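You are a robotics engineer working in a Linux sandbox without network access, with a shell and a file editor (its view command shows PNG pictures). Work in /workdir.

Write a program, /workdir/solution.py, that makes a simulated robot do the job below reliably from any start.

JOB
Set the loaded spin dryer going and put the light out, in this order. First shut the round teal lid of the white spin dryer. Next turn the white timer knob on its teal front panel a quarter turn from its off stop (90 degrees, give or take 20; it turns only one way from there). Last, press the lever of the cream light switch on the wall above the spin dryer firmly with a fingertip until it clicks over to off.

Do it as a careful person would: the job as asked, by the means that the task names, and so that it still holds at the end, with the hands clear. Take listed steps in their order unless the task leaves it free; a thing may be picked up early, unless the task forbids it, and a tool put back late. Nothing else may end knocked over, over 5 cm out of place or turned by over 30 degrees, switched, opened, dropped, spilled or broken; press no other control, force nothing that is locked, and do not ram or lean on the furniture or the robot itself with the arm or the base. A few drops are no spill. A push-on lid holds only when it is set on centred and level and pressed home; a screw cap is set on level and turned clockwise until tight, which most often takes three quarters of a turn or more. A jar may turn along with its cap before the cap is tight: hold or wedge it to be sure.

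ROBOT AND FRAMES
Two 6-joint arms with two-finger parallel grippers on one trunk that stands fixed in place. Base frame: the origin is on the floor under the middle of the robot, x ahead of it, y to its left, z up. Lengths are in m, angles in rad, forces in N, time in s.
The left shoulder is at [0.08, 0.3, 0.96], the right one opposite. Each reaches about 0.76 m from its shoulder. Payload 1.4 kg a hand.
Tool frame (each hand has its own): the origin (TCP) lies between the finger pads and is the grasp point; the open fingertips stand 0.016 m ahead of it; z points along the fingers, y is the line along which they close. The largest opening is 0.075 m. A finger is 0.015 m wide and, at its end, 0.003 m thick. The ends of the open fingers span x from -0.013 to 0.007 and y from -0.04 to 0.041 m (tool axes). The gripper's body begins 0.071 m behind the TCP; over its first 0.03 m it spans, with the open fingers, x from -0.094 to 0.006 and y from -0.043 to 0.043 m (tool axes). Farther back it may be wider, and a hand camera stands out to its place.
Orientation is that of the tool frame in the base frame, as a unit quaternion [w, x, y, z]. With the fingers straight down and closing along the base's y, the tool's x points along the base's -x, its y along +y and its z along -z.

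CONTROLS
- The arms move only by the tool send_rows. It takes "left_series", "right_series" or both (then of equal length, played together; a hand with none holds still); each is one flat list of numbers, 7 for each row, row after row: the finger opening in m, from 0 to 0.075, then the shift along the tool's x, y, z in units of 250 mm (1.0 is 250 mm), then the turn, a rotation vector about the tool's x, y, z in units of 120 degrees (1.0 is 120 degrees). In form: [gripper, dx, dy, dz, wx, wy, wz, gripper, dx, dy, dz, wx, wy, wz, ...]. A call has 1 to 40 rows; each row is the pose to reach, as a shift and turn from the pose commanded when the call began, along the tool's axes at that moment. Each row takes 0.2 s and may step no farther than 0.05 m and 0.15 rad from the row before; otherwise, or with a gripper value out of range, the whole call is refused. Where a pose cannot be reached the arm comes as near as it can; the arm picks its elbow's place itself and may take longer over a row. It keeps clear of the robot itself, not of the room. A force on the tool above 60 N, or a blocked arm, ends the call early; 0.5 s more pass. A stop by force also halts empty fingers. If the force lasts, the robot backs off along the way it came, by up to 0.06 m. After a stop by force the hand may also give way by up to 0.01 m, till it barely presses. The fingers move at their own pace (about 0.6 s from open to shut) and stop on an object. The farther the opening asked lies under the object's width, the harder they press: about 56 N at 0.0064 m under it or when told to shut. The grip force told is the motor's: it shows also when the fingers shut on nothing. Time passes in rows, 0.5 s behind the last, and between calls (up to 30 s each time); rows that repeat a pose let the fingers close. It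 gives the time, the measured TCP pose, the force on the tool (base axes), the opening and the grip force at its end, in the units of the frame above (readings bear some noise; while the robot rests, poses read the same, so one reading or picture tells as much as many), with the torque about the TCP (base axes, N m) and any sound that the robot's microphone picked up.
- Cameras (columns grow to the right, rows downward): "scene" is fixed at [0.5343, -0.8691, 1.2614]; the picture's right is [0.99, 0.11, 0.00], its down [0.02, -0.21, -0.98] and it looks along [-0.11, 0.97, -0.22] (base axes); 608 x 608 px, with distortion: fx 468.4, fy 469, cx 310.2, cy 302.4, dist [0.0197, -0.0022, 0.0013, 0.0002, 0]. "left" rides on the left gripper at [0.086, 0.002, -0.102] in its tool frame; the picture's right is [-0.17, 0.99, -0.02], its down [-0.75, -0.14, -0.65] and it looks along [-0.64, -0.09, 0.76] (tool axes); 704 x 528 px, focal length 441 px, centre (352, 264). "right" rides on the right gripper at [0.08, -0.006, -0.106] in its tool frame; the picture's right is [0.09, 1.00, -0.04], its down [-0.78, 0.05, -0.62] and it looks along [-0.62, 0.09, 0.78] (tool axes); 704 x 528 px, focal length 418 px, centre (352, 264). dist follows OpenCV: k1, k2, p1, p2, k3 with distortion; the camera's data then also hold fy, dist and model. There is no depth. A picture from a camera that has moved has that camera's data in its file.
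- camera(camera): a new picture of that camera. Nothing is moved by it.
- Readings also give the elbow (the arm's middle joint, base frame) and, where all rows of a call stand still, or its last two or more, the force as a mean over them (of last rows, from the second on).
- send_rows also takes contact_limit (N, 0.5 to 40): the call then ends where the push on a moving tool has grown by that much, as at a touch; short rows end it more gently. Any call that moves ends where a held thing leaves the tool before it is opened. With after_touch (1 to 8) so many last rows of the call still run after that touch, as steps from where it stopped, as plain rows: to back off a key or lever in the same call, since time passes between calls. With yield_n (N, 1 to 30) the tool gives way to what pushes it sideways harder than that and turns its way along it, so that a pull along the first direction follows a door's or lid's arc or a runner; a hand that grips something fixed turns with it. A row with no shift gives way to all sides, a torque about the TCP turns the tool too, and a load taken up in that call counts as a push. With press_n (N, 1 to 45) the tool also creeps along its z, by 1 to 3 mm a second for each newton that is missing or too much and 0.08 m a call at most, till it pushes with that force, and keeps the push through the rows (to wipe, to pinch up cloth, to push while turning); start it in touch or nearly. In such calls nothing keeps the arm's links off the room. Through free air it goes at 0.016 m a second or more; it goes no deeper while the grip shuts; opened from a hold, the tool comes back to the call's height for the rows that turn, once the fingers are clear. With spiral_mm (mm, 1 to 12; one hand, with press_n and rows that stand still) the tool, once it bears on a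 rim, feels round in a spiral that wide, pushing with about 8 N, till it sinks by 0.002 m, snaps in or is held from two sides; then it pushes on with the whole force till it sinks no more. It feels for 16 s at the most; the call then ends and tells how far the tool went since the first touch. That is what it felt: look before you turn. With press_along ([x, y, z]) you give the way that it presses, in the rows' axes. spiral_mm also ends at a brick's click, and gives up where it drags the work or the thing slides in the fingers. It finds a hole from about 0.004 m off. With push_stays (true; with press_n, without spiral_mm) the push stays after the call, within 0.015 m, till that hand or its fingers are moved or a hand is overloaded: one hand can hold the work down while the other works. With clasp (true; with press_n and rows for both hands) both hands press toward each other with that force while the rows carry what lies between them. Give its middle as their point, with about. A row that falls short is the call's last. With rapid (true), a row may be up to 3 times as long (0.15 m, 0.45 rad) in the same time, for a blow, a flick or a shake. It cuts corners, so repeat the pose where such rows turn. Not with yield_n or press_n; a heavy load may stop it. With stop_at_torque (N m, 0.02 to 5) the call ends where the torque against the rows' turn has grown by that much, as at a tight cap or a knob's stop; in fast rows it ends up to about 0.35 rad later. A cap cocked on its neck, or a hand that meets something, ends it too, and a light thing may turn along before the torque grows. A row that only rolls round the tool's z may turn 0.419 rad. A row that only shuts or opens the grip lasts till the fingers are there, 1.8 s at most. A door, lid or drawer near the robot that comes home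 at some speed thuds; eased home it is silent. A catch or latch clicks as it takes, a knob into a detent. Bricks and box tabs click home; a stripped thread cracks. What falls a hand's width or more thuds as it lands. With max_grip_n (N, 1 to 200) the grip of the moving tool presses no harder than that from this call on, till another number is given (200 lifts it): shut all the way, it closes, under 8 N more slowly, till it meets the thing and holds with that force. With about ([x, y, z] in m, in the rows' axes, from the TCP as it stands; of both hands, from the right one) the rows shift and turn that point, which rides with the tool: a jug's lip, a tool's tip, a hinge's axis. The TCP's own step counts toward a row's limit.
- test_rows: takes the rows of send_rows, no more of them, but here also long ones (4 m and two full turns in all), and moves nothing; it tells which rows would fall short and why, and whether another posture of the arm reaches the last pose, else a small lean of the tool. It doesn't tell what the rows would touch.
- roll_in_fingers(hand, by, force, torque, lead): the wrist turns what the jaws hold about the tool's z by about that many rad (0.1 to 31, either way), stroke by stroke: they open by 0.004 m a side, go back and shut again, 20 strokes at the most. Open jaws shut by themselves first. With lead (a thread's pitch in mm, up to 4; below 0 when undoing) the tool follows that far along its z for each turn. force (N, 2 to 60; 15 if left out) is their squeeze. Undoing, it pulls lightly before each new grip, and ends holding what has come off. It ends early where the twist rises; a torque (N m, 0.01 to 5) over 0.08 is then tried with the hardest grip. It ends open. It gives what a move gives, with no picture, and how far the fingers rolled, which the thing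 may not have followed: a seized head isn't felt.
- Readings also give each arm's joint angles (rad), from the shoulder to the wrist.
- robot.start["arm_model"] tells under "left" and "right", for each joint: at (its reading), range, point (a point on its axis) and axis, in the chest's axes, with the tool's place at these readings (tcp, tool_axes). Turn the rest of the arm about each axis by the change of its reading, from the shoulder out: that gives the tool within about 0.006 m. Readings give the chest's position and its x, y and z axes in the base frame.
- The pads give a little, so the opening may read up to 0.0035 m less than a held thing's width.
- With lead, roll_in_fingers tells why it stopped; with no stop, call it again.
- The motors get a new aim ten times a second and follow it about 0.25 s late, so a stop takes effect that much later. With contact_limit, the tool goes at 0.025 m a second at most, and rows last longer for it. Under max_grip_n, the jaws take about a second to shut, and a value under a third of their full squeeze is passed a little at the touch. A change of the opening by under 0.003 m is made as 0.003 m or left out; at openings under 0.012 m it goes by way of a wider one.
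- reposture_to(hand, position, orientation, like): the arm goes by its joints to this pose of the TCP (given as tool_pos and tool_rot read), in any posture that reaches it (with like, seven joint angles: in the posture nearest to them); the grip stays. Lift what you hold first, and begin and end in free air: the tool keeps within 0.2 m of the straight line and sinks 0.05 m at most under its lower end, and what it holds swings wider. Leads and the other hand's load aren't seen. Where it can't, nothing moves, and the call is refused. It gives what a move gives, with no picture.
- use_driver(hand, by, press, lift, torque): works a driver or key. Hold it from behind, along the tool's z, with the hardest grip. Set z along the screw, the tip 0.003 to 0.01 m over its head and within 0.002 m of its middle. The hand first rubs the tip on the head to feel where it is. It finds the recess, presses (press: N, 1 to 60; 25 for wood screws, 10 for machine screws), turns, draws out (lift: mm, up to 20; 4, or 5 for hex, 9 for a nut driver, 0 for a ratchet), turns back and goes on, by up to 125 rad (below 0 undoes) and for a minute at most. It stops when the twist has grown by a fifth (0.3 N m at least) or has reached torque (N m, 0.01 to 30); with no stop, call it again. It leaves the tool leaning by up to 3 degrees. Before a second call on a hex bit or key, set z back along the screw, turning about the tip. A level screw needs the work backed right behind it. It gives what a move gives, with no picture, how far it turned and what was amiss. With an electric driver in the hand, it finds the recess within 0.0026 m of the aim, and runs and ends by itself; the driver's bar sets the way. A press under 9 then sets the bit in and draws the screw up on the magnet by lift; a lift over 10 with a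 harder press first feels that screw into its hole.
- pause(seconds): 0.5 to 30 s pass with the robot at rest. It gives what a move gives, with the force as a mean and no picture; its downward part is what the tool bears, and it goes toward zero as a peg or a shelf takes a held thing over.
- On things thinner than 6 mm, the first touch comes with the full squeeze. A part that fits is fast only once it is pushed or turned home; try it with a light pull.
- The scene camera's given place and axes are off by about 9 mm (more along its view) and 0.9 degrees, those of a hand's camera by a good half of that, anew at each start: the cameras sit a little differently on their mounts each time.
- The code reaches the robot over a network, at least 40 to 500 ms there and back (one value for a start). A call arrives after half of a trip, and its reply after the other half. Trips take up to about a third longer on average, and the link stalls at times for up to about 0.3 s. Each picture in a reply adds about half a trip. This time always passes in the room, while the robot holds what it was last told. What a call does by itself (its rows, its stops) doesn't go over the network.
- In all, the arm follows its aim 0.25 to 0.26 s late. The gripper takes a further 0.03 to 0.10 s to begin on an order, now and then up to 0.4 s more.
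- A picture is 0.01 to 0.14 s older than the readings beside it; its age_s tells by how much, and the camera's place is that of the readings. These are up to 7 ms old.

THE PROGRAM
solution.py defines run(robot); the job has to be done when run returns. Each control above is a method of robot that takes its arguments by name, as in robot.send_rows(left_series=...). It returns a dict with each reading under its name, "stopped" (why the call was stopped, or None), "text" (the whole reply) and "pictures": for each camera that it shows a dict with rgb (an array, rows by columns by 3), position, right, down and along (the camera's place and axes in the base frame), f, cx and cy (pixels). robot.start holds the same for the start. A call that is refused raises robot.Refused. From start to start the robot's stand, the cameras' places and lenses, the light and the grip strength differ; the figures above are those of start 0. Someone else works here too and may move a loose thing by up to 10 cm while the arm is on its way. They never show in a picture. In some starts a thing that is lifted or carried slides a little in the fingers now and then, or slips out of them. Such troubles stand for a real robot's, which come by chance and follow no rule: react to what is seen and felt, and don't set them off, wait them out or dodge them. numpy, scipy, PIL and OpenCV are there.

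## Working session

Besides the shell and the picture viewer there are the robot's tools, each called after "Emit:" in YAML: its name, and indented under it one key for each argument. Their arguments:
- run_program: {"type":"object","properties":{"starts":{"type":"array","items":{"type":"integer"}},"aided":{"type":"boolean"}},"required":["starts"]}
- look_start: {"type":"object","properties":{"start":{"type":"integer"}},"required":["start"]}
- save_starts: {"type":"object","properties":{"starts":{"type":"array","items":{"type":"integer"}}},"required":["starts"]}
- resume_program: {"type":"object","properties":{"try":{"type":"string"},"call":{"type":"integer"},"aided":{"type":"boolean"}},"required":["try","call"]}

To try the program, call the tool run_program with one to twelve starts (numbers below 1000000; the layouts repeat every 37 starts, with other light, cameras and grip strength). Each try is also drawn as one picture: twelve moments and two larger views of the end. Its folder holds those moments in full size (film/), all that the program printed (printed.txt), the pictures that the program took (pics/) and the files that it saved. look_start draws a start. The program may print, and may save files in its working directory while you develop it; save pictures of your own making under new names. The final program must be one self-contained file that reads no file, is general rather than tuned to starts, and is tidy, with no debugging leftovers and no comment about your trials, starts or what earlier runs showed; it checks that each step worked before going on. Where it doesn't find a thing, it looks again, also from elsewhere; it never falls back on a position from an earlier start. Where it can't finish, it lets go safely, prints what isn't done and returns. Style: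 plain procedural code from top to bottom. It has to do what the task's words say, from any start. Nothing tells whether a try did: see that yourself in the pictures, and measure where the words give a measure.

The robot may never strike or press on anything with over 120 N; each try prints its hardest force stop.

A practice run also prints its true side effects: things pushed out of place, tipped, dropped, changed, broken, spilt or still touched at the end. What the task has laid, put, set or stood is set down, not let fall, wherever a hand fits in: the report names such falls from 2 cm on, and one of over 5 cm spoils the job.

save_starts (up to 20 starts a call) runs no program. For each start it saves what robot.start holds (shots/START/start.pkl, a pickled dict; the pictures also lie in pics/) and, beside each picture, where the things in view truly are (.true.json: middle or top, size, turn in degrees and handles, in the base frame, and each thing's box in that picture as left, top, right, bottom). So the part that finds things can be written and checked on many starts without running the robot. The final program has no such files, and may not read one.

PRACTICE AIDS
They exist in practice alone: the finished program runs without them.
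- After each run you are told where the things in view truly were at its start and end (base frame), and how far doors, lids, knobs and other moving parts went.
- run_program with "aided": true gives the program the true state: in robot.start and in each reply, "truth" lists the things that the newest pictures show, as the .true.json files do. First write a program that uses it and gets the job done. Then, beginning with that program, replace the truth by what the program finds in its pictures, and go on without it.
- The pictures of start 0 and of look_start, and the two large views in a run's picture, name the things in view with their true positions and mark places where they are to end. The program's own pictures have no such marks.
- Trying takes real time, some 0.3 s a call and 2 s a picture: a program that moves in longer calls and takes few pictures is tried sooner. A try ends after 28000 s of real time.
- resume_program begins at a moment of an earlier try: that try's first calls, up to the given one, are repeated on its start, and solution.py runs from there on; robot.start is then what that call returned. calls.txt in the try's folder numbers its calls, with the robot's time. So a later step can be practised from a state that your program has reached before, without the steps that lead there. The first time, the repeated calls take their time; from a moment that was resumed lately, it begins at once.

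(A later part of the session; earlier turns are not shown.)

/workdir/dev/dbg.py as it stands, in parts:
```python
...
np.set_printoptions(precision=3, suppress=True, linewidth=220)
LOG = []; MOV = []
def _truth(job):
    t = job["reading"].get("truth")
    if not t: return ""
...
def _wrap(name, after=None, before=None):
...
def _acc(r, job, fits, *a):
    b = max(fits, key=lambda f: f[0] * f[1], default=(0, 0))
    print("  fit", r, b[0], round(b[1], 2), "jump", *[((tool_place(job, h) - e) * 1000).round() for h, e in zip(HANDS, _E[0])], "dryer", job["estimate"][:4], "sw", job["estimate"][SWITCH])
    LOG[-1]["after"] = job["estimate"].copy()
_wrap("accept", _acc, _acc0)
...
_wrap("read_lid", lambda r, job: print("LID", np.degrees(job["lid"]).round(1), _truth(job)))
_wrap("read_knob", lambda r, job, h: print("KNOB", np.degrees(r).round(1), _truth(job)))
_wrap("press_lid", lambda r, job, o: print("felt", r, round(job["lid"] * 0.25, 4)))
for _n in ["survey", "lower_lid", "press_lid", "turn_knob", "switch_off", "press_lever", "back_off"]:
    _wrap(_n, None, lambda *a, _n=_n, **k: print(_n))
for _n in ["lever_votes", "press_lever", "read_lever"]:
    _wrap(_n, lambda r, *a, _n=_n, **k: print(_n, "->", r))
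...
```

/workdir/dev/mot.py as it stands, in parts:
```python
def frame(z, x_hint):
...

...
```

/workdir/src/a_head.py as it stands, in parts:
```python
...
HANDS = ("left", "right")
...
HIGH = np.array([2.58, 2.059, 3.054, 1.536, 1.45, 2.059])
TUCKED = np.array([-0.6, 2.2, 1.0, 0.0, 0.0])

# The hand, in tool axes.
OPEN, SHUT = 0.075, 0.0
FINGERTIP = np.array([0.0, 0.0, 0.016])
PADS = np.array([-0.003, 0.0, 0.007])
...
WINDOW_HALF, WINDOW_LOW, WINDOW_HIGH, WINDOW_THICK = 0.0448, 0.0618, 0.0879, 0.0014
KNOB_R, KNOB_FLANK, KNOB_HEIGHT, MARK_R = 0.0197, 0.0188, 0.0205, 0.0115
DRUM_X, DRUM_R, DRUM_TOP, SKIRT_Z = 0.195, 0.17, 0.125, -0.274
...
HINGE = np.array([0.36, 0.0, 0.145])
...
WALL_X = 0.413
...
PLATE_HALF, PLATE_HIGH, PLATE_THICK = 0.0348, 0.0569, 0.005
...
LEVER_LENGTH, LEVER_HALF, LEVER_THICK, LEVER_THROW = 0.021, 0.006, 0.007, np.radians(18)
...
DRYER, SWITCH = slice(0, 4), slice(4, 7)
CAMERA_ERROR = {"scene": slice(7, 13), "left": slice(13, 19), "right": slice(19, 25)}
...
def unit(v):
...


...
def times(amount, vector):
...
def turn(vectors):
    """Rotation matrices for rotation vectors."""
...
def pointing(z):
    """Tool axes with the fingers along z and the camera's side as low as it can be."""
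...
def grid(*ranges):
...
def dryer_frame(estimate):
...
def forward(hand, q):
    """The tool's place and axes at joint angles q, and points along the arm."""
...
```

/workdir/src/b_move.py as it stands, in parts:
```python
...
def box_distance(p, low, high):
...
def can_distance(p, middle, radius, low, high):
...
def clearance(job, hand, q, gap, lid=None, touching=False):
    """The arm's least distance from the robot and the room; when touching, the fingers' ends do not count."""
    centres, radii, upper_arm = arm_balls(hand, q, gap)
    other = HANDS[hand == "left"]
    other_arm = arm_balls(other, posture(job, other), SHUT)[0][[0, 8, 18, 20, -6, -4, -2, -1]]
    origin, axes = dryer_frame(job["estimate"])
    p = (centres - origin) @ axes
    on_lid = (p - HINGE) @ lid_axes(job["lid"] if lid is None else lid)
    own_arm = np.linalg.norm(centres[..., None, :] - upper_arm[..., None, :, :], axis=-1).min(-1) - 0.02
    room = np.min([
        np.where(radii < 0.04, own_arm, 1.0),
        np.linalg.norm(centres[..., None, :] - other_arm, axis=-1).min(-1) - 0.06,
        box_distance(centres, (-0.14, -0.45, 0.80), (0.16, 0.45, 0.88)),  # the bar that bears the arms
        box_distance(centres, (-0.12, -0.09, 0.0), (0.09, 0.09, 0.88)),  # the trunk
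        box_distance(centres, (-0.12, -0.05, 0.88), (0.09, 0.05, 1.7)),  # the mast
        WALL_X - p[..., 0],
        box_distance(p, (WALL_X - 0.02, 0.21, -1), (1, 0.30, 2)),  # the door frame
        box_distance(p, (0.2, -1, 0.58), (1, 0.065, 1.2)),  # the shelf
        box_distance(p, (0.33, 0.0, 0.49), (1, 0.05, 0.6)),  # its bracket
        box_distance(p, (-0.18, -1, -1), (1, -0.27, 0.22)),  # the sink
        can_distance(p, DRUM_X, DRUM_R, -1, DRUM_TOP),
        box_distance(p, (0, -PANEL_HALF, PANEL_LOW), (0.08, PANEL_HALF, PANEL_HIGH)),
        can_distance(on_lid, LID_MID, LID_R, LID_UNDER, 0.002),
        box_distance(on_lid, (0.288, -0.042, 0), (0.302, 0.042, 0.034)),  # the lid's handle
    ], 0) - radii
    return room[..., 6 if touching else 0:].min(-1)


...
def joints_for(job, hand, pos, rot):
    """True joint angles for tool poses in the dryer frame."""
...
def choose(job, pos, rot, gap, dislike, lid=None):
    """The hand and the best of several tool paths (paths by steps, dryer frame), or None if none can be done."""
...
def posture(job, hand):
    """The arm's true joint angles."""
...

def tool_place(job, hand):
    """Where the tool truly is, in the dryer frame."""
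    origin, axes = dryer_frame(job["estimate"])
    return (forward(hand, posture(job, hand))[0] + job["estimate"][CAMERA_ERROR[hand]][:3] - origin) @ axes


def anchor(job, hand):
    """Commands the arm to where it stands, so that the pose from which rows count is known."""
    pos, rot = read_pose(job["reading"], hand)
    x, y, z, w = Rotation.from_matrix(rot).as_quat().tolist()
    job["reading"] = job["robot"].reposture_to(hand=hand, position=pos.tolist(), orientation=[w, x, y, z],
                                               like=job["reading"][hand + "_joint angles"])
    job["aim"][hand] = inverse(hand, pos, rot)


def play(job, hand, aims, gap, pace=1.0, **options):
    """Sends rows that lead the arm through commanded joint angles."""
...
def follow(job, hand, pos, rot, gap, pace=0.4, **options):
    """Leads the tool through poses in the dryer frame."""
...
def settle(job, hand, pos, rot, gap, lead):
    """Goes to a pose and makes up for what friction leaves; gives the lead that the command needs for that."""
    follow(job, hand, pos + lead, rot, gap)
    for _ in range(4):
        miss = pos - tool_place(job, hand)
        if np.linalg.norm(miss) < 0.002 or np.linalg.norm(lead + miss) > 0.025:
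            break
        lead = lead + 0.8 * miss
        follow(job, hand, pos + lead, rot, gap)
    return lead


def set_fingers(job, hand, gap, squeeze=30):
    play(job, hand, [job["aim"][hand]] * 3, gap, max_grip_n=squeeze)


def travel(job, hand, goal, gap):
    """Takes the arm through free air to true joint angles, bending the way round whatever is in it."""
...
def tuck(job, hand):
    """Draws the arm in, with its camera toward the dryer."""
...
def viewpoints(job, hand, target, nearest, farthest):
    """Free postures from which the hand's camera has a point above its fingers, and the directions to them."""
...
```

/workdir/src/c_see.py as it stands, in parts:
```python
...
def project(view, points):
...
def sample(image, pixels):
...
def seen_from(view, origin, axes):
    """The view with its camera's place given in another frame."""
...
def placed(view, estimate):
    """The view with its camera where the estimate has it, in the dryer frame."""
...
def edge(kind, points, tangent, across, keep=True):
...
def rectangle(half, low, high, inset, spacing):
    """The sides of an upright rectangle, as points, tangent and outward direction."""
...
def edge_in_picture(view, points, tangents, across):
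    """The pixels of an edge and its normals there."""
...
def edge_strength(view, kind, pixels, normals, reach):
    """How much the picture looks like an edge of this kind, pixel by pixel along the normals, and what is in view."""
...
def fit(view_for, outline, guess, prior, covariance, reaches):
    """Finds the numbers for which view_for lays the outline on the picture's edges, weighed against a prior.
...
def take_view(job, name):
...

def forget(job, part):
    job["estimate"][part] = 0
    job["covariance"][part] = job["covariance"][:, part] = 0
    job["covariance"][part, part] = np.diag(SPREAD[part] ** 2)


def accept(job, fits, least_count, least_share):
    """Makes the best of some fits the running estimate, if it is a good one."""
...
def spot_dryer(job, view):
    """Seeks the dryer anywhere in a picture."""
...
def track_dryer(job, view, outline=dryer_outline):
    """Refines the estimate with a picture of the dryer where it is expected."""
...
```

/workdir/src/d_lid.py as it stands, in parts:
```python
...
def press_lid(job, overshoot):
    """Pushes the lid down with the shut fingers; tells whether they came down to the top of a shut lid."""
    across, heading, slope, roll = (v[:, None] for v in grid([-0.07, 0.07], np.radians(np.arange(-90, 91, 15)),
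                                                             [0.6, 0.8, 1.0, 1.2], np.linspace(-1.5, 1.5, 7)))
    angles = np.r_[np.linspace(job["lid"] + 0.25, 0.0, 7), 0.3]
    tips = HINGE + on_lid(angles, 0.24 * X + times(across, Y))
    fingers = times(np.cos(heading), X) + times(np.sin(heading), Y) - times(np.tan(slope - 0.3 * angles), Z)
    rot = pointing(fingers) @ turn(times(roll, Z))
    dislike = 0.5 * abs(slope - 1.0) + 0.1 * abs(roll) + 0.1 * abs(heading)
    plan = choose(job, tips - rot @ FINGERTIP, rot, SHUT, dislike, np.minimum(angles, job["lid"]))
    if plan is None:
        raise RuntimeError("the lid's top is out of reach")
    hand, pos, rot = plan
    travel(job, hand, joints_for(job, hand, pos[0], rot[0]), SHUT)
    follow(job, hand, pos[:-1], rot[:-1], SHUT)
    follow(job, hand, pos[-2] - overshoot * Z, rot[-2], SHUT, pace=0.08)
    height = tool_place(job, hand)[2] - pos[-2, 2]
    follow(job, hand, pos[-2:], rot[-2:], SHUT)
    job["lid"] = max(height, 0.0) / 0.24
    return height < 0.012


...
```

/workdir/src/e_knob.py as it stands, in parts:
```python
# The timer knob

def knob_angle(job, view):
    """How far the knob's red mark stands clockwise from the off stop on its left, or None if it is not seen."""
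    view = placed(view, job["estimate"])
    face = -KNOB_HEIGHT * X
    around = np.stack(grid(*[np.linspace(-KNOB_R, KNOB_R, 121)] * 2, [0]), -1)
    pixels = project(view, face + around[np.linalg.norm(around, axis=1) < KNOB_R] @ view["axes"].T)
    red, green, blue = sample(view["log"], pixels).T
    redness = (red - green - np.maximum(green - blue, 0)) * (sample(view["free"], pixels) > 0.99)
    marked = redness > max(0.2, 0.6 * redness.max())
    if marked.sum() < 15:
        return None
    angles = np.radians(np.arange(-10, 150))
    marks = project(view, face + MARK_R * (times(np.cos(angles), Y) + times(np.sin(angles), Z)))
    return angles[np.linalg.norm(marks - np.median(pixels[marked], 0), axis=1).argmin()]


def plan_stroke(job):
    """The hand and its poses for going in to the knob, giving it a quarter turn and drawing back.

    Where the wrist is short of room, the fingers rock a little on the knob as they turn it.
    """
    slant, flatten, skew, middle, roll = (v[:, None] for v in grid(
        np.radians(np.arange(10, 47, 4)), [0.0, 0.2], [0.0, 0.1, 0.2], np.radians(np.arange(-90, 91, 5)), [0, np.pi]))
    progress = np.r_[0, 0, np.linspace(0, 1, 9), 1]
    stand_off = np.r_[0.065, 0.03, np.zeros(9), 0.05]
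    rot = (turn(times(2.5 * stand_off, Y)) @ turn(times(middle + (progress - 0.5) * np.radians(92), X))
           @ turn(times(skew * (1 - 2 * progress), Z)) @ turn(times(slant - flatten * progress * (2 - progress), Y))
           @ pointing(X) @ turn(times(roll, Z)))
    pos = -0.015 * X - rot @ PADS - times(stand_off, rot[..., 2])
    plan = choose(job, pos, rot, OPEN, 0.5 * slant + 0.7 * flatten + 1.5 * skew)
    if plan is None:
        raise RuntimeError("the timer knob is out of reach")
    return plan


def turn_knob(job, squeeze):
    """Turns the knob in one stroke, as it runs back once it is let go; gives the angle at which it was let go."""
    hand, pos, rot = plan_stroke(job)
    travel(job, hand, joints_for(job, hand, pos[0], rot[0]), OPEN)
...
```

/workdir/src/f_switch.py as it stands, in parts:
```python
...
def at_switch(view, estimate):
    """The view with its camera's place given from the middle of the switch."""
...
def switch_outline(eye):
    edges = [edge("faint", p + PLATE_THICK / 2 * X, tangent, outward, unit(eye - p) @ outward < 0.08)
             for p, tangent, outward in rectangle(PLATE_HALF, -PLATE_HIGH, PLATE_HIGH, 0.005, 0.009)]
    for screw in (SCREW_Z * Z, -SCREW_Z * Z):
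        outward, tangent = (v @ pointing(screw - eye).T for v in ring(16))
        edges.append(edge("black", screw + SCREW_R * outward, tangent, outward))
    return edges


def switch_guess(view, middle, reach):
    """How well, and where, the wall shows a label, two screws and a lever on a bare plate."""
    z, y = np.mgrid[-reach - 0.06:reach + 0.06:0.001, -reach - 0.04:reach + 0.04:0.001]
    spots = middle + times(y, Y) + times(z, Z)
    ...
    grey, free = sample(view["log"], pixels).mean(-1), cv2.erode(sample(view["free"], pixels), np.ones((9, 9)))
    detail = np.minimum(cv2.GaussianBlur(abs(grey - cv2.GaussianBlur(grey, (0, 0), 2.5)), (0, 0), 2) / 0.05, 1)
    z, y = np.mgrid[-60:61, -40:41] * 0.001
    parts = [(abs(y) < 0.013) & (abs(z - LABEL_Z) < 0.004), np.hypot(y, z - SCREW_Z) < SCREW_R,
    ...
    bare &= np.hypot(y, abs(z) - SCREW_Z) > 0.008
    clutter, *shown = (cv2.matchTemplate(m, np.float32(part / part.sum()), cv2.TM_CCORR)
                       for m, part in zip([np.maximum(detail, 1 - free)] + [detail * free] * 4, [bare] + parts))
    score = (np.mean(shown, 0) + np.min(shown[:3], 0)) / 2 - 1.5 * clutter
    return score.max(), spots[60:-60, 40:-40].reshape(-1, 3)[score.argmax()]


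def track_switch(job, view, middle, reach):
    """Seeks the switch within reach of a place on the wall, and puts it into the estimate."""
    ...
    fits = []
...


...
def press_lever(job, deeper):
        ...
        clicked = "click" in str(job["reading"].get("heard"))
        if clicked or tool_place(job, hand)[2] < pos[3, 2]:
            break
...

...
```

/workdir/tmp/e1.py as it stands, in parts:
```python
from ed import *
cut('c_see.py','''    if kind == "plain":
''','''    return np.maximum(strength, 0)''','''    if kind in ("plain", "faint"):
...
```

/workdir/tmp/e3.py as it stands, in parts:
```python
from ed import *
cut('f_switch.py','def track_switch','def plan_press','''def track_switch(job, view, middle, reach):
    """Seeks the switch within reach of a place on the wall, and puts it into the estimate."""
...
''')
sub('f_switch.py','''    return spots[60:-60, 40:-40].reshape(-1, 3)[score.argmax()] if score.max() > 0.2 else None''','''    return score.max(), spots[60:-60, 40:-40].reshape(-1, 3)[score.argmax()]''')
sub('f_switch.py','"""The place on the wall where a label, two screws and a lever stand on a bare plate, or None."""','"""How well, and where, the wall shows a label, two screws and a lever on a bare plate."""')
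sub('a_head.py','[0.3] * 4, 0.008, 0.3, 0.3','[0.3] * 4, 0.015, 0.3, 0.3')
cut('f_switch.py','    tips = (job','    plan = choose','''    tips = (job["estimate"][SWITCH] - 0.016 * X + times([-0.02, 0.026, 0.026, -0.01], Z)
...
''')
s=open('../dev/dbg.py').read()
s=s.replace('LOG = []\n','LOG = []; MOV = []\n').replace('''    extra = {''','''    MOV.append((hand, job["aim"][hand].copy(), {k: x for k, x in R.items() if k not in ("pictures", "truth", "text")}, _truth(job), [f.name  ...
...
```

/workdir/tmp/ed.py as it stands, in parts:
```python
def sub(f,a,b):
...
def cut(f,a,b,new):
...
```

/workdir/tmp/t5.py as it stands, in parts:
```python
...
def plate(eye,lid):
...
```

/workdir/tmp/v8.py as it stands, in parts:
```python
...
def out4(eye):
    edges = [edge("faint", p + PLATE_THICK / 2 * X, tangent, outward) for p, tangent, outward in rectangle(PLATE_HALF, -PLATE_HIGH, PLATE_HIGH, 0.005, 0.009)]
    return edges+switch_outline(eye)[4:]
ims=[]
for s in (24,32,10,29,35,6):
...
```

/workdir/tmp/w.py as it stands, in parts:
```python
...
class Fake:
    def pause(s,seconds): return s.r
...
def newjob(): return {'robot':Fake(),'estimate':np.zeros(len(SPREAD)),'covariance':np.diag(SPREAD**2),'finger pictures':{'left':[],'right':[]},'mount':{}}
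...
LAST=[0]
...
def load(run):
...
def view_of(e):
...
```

View /workdir/tmp/m0.png

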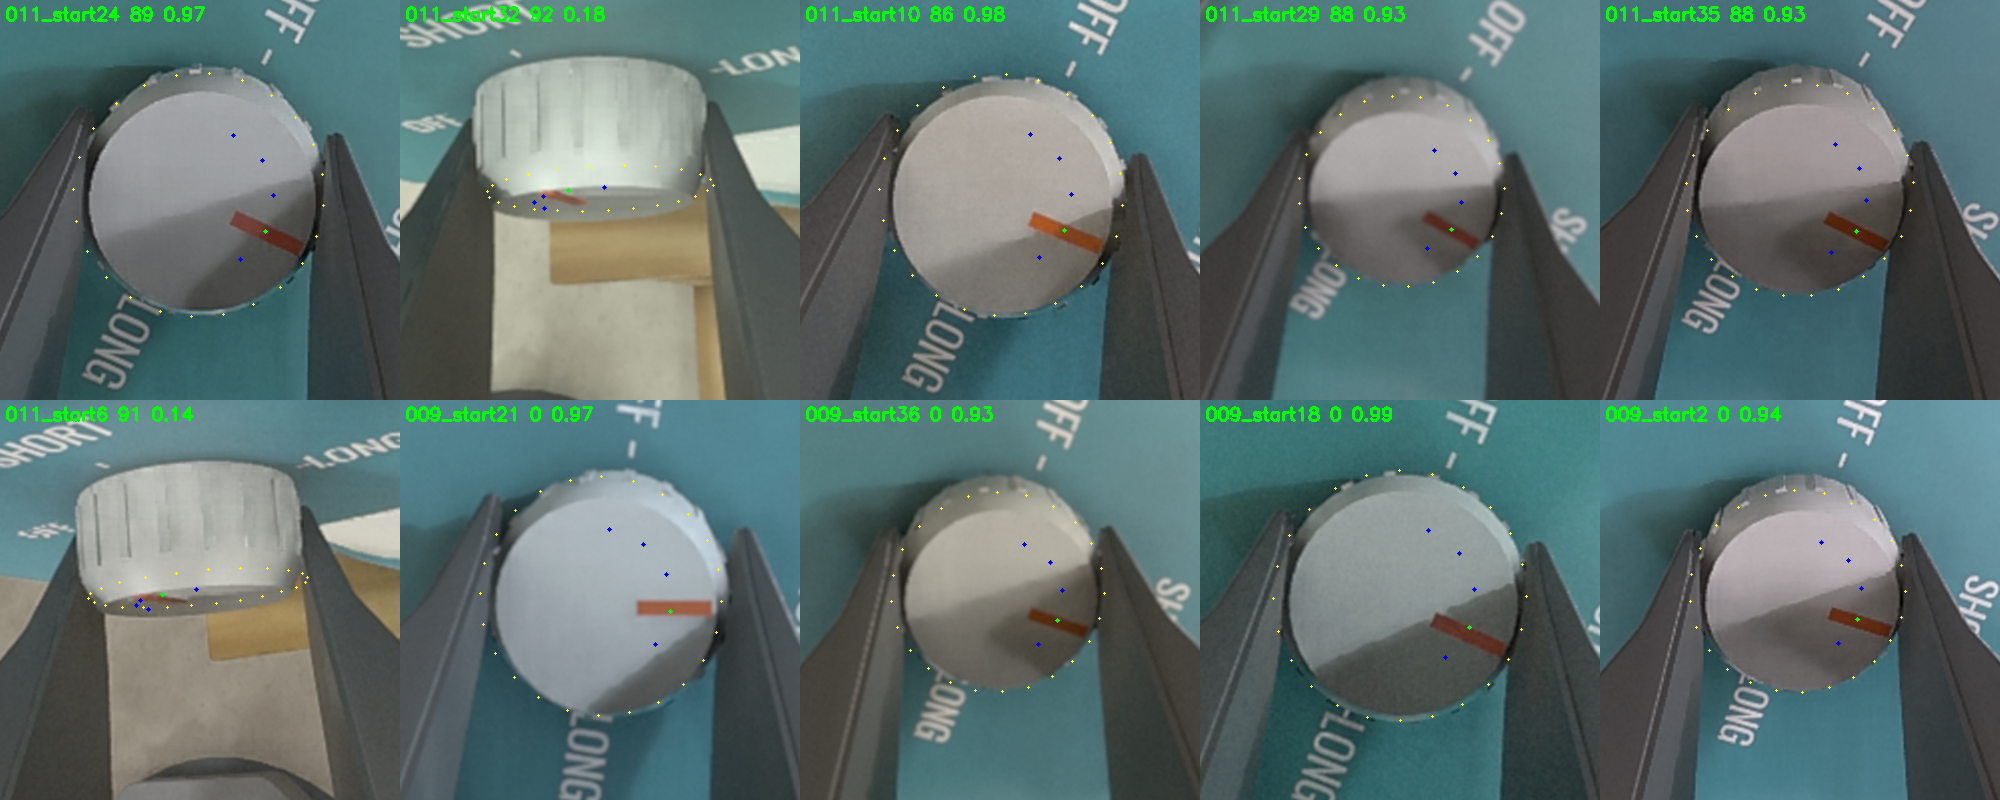

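```bash
cd /workdir/tmp && cat > e4.py <<'EOF'
from ed import *
open('../src/e_knob.py','w').write('''

# The timer knob

def mark_angle(job, view):
    """How far the knob's red mark points clockwise from the off stop on its left, or None if it is not seen well."""
    if not track_dryer(job, view, panel_outline):
        return None
    view = seen_from(placed(view, job["estimate"]), -KNOB_HEIGHT * X, np.eye(3))
    face = np.stack(grid([0], *[np.linspace(-KNOB_R, KNOB_R, 121)] * 2), -1)
    face = face[np.linalg.norm(face, axis=1) < KNOB_R]
    red, green, _ = sample(view["log"], project(view, face)).T
    redness = red - green - np.median(red - green)
    mark = face[redness > max(0.2, 0.5 * redness.max())]
    if unit(view["position"])[0] > -0.5 or not 120 < len(mark) < 600:
        return None
    along = np.linalg.svd(mark - mark.mean(0), full_matrices=False)[2][0]
    along *= np.sign(along @ mark.mean(0))
    return np.arctan2(along[2], along[1])


def plan_stroke(job):
    """The hand and its poses for going in to the knob, giving it a quarter turn and drawing back.

    Where the wrist is short of room, the fingers rock a little on the knob as they turn it.
    """
    slant, flatten, skew, middle, roll = (v[:, None] for v in grid(
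        np.radians(np.arange(10, 47, 4)), [0.0, 0.2], [0.0, 0.1, 0.2], np.radians(np.arange(-90, 91, 5)), [0, np.pi]))
    progress = np.r_[0, 0, np.linspace(0, 1, 9), 1]
    stand_off = np.r_[0.065, 0.03, np.zeros(9), 0.05]
    rot = (turn(times(2.5 * stand_off, Y)) @ turn(times(middle + (progress - 0.5) * np.radians(93), X))
           @ turn(times(skew * (1 - 2 * progress), Z)) @ turn(times(slant - flatten * progress * (2 - progress), Y))
           @ pointing(X) @ turn(times(roll, Z)))
    pos = -times(0.015 + 0.01 * skew, X) - rot @ PADS - times(stand_off, rot[..., 2])
    plan = choose(job, pos, rot, OPEN, 0.5 * slant + 0.7 * flatten + 1.5 * skew)
    if plan is None:
        raise RuntimeError("the timer knob is out of reach")
    return plan


def turn_knob(job, squeeze):
    """Turns the knob in one stroke, as it runs back once it is let go; gives the angle at which it was let go."""
    hand, pos, rot = plan_stroke(job)
    travel(job, hand, joints_for(job, hand, pos[0], rot[0]), OPEN)
    if not track_dryer(job, take_view(job, hand), panel_outline):
        raise RuntimeError("the front panel is not where it was seen")
    set_fingers(job, hand, AJAR)
    lead = settle(job, hand, pos[1], rot[1], AJAR, np.zeros(3))
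    lead = settle(job, hand, pos[2], rot[2], AJAR, lead)
    set_fingers(job, hand, SHUT, squeeze)
    angle, way_out = 0.0, 0
    if holds_knob(job, hand):
        before = tool_pose(job, hand)[1]
        follow(job, hand, pos[3:-1] + lead / 2, rot[3:-1], SHUT, pace=0.6)
        felt = Rotation.from_matrix(tool_pose(job, hand)[1] @ before.T).as_rotvec()[0] * holds_knob(job, hand)
        seen = mark_angle(job, take_view(job, hand))
        angle, way_out = felt if seen is None else seen, -1
    set_fingers(job, hand, AJAR)
    follow(job, hand, pos[way_out], rot[way_out], AJAR)
    tuck(job, hand)
    return angle


def holds_knob(job, hand):
    return abs(job["reading"][hand + "_finger_gap"] - 2 * KNOB_R) < 0.007


def set_timer(job):
    for squeeze in (35, 50, 60):
        if abs(np.degrees(turn_knob(job, squeeze)) - 90) < 17:
            return
        job["reading"] = job["robot"].pause(seconds=8)  # the timer has to be back at its stop for the next stroke
    raise RuntimeError("the timer knob does not follow the fingers")
''')
cut('f_switch.py','    edges = [edge("faint"','    for screw','''    edges = [edge("faint", p + PLATE_THICK / 2 * X, tangent, outward)
             for p, tangent, outward in rectangle(PLATE_HALF, -PLATE_HIGH, PLATE_HIGH, 0.005, 0.009)]
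''')
cut('f_switch.py','    detail = np.minimum','    z, y = np.mgrid[-60','''    detail = free * np.minimum(cv2.GaussianBlur(abs(grey - cv2.GaussianBlur(grey, (0, 0), 2.5)), (0, 0), 2) / 0.05, 1)
''')
cut('f_switch.py','    clutter, *shown','    score =','''    clutter, *shown = (cv2.matchTemplate(detail, np.float32(p / p.sum()), cv2.TM_CCORR) for p in (bare, *parts))
''')
cut('f_switch.py','def track_switch',None,'''def track_switch(job, view, reach=0.015):
    """Seeks the switch within reach of where the estimate has it, and puts it where this picture shows it."""
    middle = job["estimate"][SWITCH].copy()
    forget(job, SWITCH, middle)
    fits = []
    for depth in np.linspace(-0.021, 0.021, 7):
        guess = job["estimate"].copy()
        guess[SWITCH] = switch_guess(placed(view, guess), middle + depth * X, reach)
        fits.append(fit(lambda e: at_switch(view, e), switch_outline, guess, job["estimate"], job["covariance"],
                        (8, 6, 4, 3, 3)))
    return accept(job, fits, 28, 0.68)


def lever_votes(view, tilt):
    """How clearly a picture, seen from the switch, shows the lever's end at an upward tilt."""
    axes, votes = turn(tilt * Y), []
    for p, tangent, outward in rectangle(LEVER_HALF, -LEVER_THICK / 2, LEVER_THICK / 2, 0.002, 0.002):
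        in_picture = edge_in_picture(view, (p - LEVER_LENGTH * X) @ axes.T, axes @ tangent, axes @ outward)
        votes.extend(np.minimum(edge_strength(view, "faint", *in_picture, 2)[0].max(1), 1))
    return np.mean(votes)


def find_switch(job):
    """Seeks the switch on the wall above the dryer, from several places with either hand."""
    wall = np.array([WALL_X - PLATE_THICK, 0.1, 0.6])
    forget(job, SWITCH, wall)
    for hand in HANDS:
        postures, directions = viewpoints(job, hand, wall, 0.3, 0.5)
        for way in (-X, -X - 0.5 * Z, 0.5 * Y - X)[:len(postures)]:
            travel(job, hand, postures[(directions @ way).argmax()], OPEN)
            if track_switch(job, take_view(job, hand), 0.25):
                return hand
        tuck(job, hand)
    raise RuntimeError("the light switch is not to be seen")


def plan_press(job):
    """The hand and its poses, from the switch, for looking at it, going in above the lever and coming down on it."""
    heading, rise = (v[:, None] for v in grid(np.radians(np.arange(-60, 61, 4)), np.radians(np.arange(-20, 41, 4))))
    rot = pointing(times(np.cos(heading), X) + times(np.sin(heading), Y) + times(np.tan(rise), Z)).repeat(6, 1)
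    heights = [-0.02, 0.026, 0.026, 0.026, 0.004, 0.026]
    advances = [-0.07, -0.03, -0.006, 0.008, 0.008, 0.02]  # the last pose only asks for reach to spare
    pos = -0.016 * X + times(heights, Z) + times(advances, rot[..., 2]) - rot @ FINGERTIP
    plan = choose(job, job["estimate"][SWITCH] + pos, rot, SHUT, 0.3 * abs(heading) + abs(rise))
    if plan is None:
        raise RuntimeError("the light switch is out of reach")
    return plan[0], plan[1] - job["estimate"][SWITCH], plan[2]


def bear_down(job, hand):
    """Presses down harder step by step, aiming each soft joint past its place; tells whether there was a click."""
    rest, q, height = job["aim"][hand], posture(job, hand), tool_pose(job, hand)[0][2]
    leverage = (forward(hand, q)[0] - forward(hand, q + 1e-4 * np.eye(6))[0])[:, 2] / 1e-4
    for force in (2, 4, 6, 8, 11, 14, 17, 21):
        if heard_click(job) or tool_pose(job, hand)[0][2] < height - 0.03:
            break
        play(job, hand, [rest + force * leverage / STIFFNESS], SHUT, pace=0.4)
    return heard_click(job)


def heard_click(job):
    return "click" in str(job["reading"].get("heard"))


def press_lever(job, deeper):
    """Pushes the lever down with the tips of the shut fingers; tells whether it has gone over."""
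    hand, pos, rot = plan_press(job)
    travel(job, hand, joints_for(job, hand, job["estimate"][SWITCH] + pos[0], rot[0]), OPEN)
    if not track_switch(job, take_view(job, hand), 0.03):
        raise RuntimeError("the light switch is not where it was seen")
    set_fingers(job, hand, SHUT)
    follow(job, hand, job["estimate"][SWITCH] + pos[1:3], rot[1:3], SHUT)
    track_switch(job, take_view(job, hand))
    pos = pos + job["estimate"][SWITCH] + deeper * rot[0, :, 2]
    lead = settle(job, hand, pos[3], rot[3], SHUT, np.zeros(3))
    follow(job, hand, pos[4] + lead * (0.5, 0.5, 0), rot[4], SHUT, pace=0.15)
    clicked = bear_down(job, hand)
    here = tool_pose(job, hand)[0]
    follow(job, hand, np.array([here, here - 0.04 * X, pos[0]]), rot[:3], SHUT)
    set_fingers(job, hand, OPEN)
    view = take_view(job, hand)
    if not track_switch(job, view, 0.03):
        return clicked
    view = at_switch(view, job["estimate"])
    return lever_votes(view, -LEVER_THROW) - lever_votes(view, LEVER_THROW) > (-0.2 if clicked else 0.2)


def switch_off(job):
    viewer = find_switch(job)
    if viewer != plan_press(job)[0]:
        tuck(job, viewer)
    for deeper in (0.0, 0.004, 0.008):
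        if press_lever(job, deeper):
            return
    raise RuntimeError("the switch's lever does not go over")
''')
sub('f_switch.py','return score.max(), spots','return spots')
sub('f_switch.py','"""How well, and where, the wall shows a label, two screws and a lever on a bare plate."""','"""Where the wall looks most like a label, two screws and a lever on a bare plate."""')
sub('c_see.py','''def forget(job, part):
    job["estimate"][part] = 0''','''def forget(job, part, value=0.0):
    job["estimate"][part] = value''')
cut('b_move.py','def tool_place','def anchor','''def tool_pose(job, hand):
    """The tool's true place and axes, in the dryer frame."""
    origin, axes = dryer_frame(job["estimate"])
    pos, rot, _ = forward(hand, posture(job, hand))
    return (pos + job["estimate"][CAMERA_ERROR[hand]][:3] - origin) @ axes, axes.T @ rot


''')
sub('b_move.py','pos - tool_place(job, hand)','pos - tool_pose(job, hand)[0]')
sub('b_move.py','> 0.025:','> 0.02:')
sub('b_move.py','''def set_fingers(job, hand, gap, squeeze=30):
    play(job, hand, [job["aim"][hand]] * 3, gap, max_grip_n=squeeze)''','''def set_fingers(job, hand, gap, squeeze=35):
    play(job, hand, [job["aim"][hand]] * 3, gap, max_grip_n=squeeze)''')
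sub('b_move.py','    on_lid = (p - HINGE)','    from_hinge = (p - HINGE)')
sub('b_move.py','can_distance(on_lid,','can_distance(from_hinge,')
sub('b_move.py','box_distance(on_lid,','box_distance(from_hinge,')
sub('d_lid.py','tool_place(job, hand)[2]','tool_pose(job, hand)[0][2]')
sub('d_lid.py','height < 0.012','height < 0.018')
sub('a_head.py','OPEN, SHUT = 0.075, 0.0','OPEN, AJAR, SHUT = 0.075, 0.062, 0.0')
sub('a_head.py','TUCKED = ','STIFFNESS = np.array([80.0, 80.0, 80.0, 12.0, 12.0, 12.0])\nTUCKED = ')
sub('a_head.py','KNOB_R, KNOB_FLANK, KNOB_HEIGHT, MARK_R = 0.0197, 0.0188, 0.0205, 0.0115','KNOB_R, KNOB_FLANK, KNOB_HEIGHT = 0.0197, 0.0188, 0.0205')
s=open('../dev/dbg.py').read()
s=s.replace('LOG = []; MOV = []\n','LOG = []; MOV = []\ndef tool_place(job, h): return tool_pose(job, h)[0]\n')
s=s.replace('''_wrap("read_knob", lambda r, job, h: print("KNOB", np.degrees(r).round(1), _truth(job)))''','''_wrap("mark_angle", lambda r, job, h: print("MARK", r and np.degrees(r).round(1)))
_wrap("turn_knob", lambda r, job, h: print("KNOB", np.degrees(r).round(1)))
_N = [0]
_wrap("bear_down", lambda r, job, h: print("steps", len(MOV) - _N[0], r), lambda *a: _N.__setitem__(0, len(MOV)))
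_wrap("lever_votes", lambda r, *a: print("%.2f" % r))''').replace('"lever_votes", "press_lever", "read_lever"','"press_lever"').replace('["survey", "lower_lid", "press_lid", "turn_knob", "switch_off", "press_lever", "back_off"]','["lower_lid", "press_lid", "turn_knob", "switch_off", "back_off"]')
s=s.replace('''    LOG[-1]["after"]''','''    if not r: print("MISS", len(LOG) - 1)
    LOG[-1]["fit"] = r, b[0], b[1]
    LOG[-1]["after"]''')
open('../dev/dbg.py','w').write(s)
EOF
python3 e4.py; cat > v10.py <<'EOF'
exec(open('w.py').read())
R=['011_start%d'%s for s in (24,32,10,29,35,6)]+['009_start%d'%s for s in (21,36,18,2)]+['010_start2']
def J(e): 
    job=newjob();job['estimate']=e['estimate'].copy();job['covariance']=e['covariance'].copy();return job
for r in R:
    L=load(r);e=[e for e in L if 'turn_knob' in e['where']][1];a=mark_angle(J(e),view_of(e));txt='%s mark %s'%(r,a and np.degrees(a).round())
    for e in [e for e in L if 'read_lid' in e['where']][-3:]:
        job=newjob();ok=spot_dryer(job,view_of(e));txt+=' %s:%s'%(e['view']['name'][0],max(LAST[0],default=0))
    print(txt);txt='     '
    for k,e in enumerate([e for e in L if ('press_lever' if r[:3]!='009' else 'switch_off') in e['where']]):
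        job=J(e);v=view_of(e)
        if r[:3]=='009': job['estimate'][SWITCH]=.408,.14,.575
        ok=track_switch(job,v);P=at_switch(v,job['estimate']);txt+=' | %s %s %.2f %.2f'%(max(LAST[0]),(job['estimate'][SWITCH]*1000).round(),lever_votes(P,-LEVER_THROW),lever_votes(P,LEVER_THROW))
    print(txt)
EOF
python3 v10.py
```

```text
011_start24 mark 89.0 s:(160, 0.95) l:(83, 0.69) r:(159, 0.86)
      | (67, 0.91) [407. 150. 576.] 0.63 0.88 | (44, 0.85) [419. 147. 580.] 0.36 0.82 | (19, 0.95) [404. 152. 574.] 0.00 0.00 | (68, 0.92) [406. 149. 579.] 0.57 0.80
011_start32 mark None s:(167, 0.93) l:(51, 0.5) r:(152, 0.82)
      | (67, 0.91) [405. 141. 577.] 0.75 0.97 | (27, 0.57) [401. 141. 576.] 0.49 0.80 | (44, 0.92) [407. 142. 579.] 0.66 0.07 | (65, 0.88) [405. 142. 578.] 0.99 0.17
011_start10 mark 86.0 s:(148, 0.9) l:(64, 0.45) r:(131, 0.93)
      | (64, 0.86) [413. 143. 577.] 0.62 1.00 | (38, 0.93) [411. 143. 580.] 0.41 0.68 | (44, 0.96) [410. 140. 577.] 0.30 0.00 | (62, 0.91) [414. 139. 580.] 1.00 0.26
011_start29 mark 88.0 s:(167, 0.92) l:(106, 0.82) r:(161, 0.85)
      | (63, 0.85) [409. 149. 579.] 0.45 0.89 | (33, 0.56) [404. 150. 575.] 0.18 0.55 | (44, 0.92) [409. 148. 577.] 0.45 0.00 | (63, 0.85) [405. 147. 577.] 0.96 0.12
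011_start35 mark 88.0 s:(152, 0.92) l:(88, 0.71) r:(175, 0.92)
      | (65, 0.88) [406. 153. 575.] 0.39 0.86 | (48, 0.83) [409. 151. 576.] 0.32 0.99 | (37, 0.82) [407. 153. 572.] 0.25 0.00 | (56, 0.84) [410. 149. 578.] 1.00 0.09
011_start6 mark None s:(151, 0.83) l:(45, 0.37) r:(145, 0.76)
      | (68, 0.92) [404. 143. 580.] 0.74 0.88 | (45, 0.92) [406. 144. 581.] 0.65 0.97 | (41, 0.84) [406. 145. 577.] 0.33 0.00 | (65, 0.88) [405. 143. 580.] 1.00 0.18
009_start21 mark 82.0 s:(193, 0.98) l:(59, 0.4) r:(131, 0.77)
      | (65, 0.88) [421. 134. 575.] 0.96 1.00 | (60, 0.83) [417. 133. 576.] 0.52 0.90 | (57, 0.79) [418. 135. 577.] 0.42 1.00
009_start36 mark 89.0 s:(146, 0.83) l:(73, 0.6) r:(166, 0.86)
      | (66, 0.89) [414. 146. 573.] 0.98 1.00 | (40, 0.91) [409. 149. 573.] 0.57 0.98 | (35, 0.83) [401. 152. 565.] 0.31 0.95
009_start18 mark 92.0 s:(172, 0.92) l:(83, 0.64) r:(158, 0.9)
      | (62, 0.84) [413. 145. 573.] 0.93 0.97 | (57, 0.77) [411. 149. 574.] 0.59 0.97 | (53, 0.84) [413. 151. 574.] 0.62 0.98
009_start2 mark 88.0 s:(185, 0.95) l:(90, 0.81) r:(163, 0.94)
      | (64, 0.86) [416. 142. 574.] 1.00 1.00 | (59, 0.8) [413. 143. 576.] 0.56 1.00 | (51, 0.77) [412. 148. 575.] 0.31 1.00
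010_start2 mark 88.0 s:(186, 0.96) l:(81, 0.57) r:(164, 0.94)
      | (66, 0.89) [413. 142. 577.] 0.44 0.91 | (35, 0.8) [408. 147. 575.] 0.49 0.59 | (30, 0.67) [409. 143. 575.] 0.26 0.07 | (63, 0.86) [412. 139. 576.] 1.00 0.31
```

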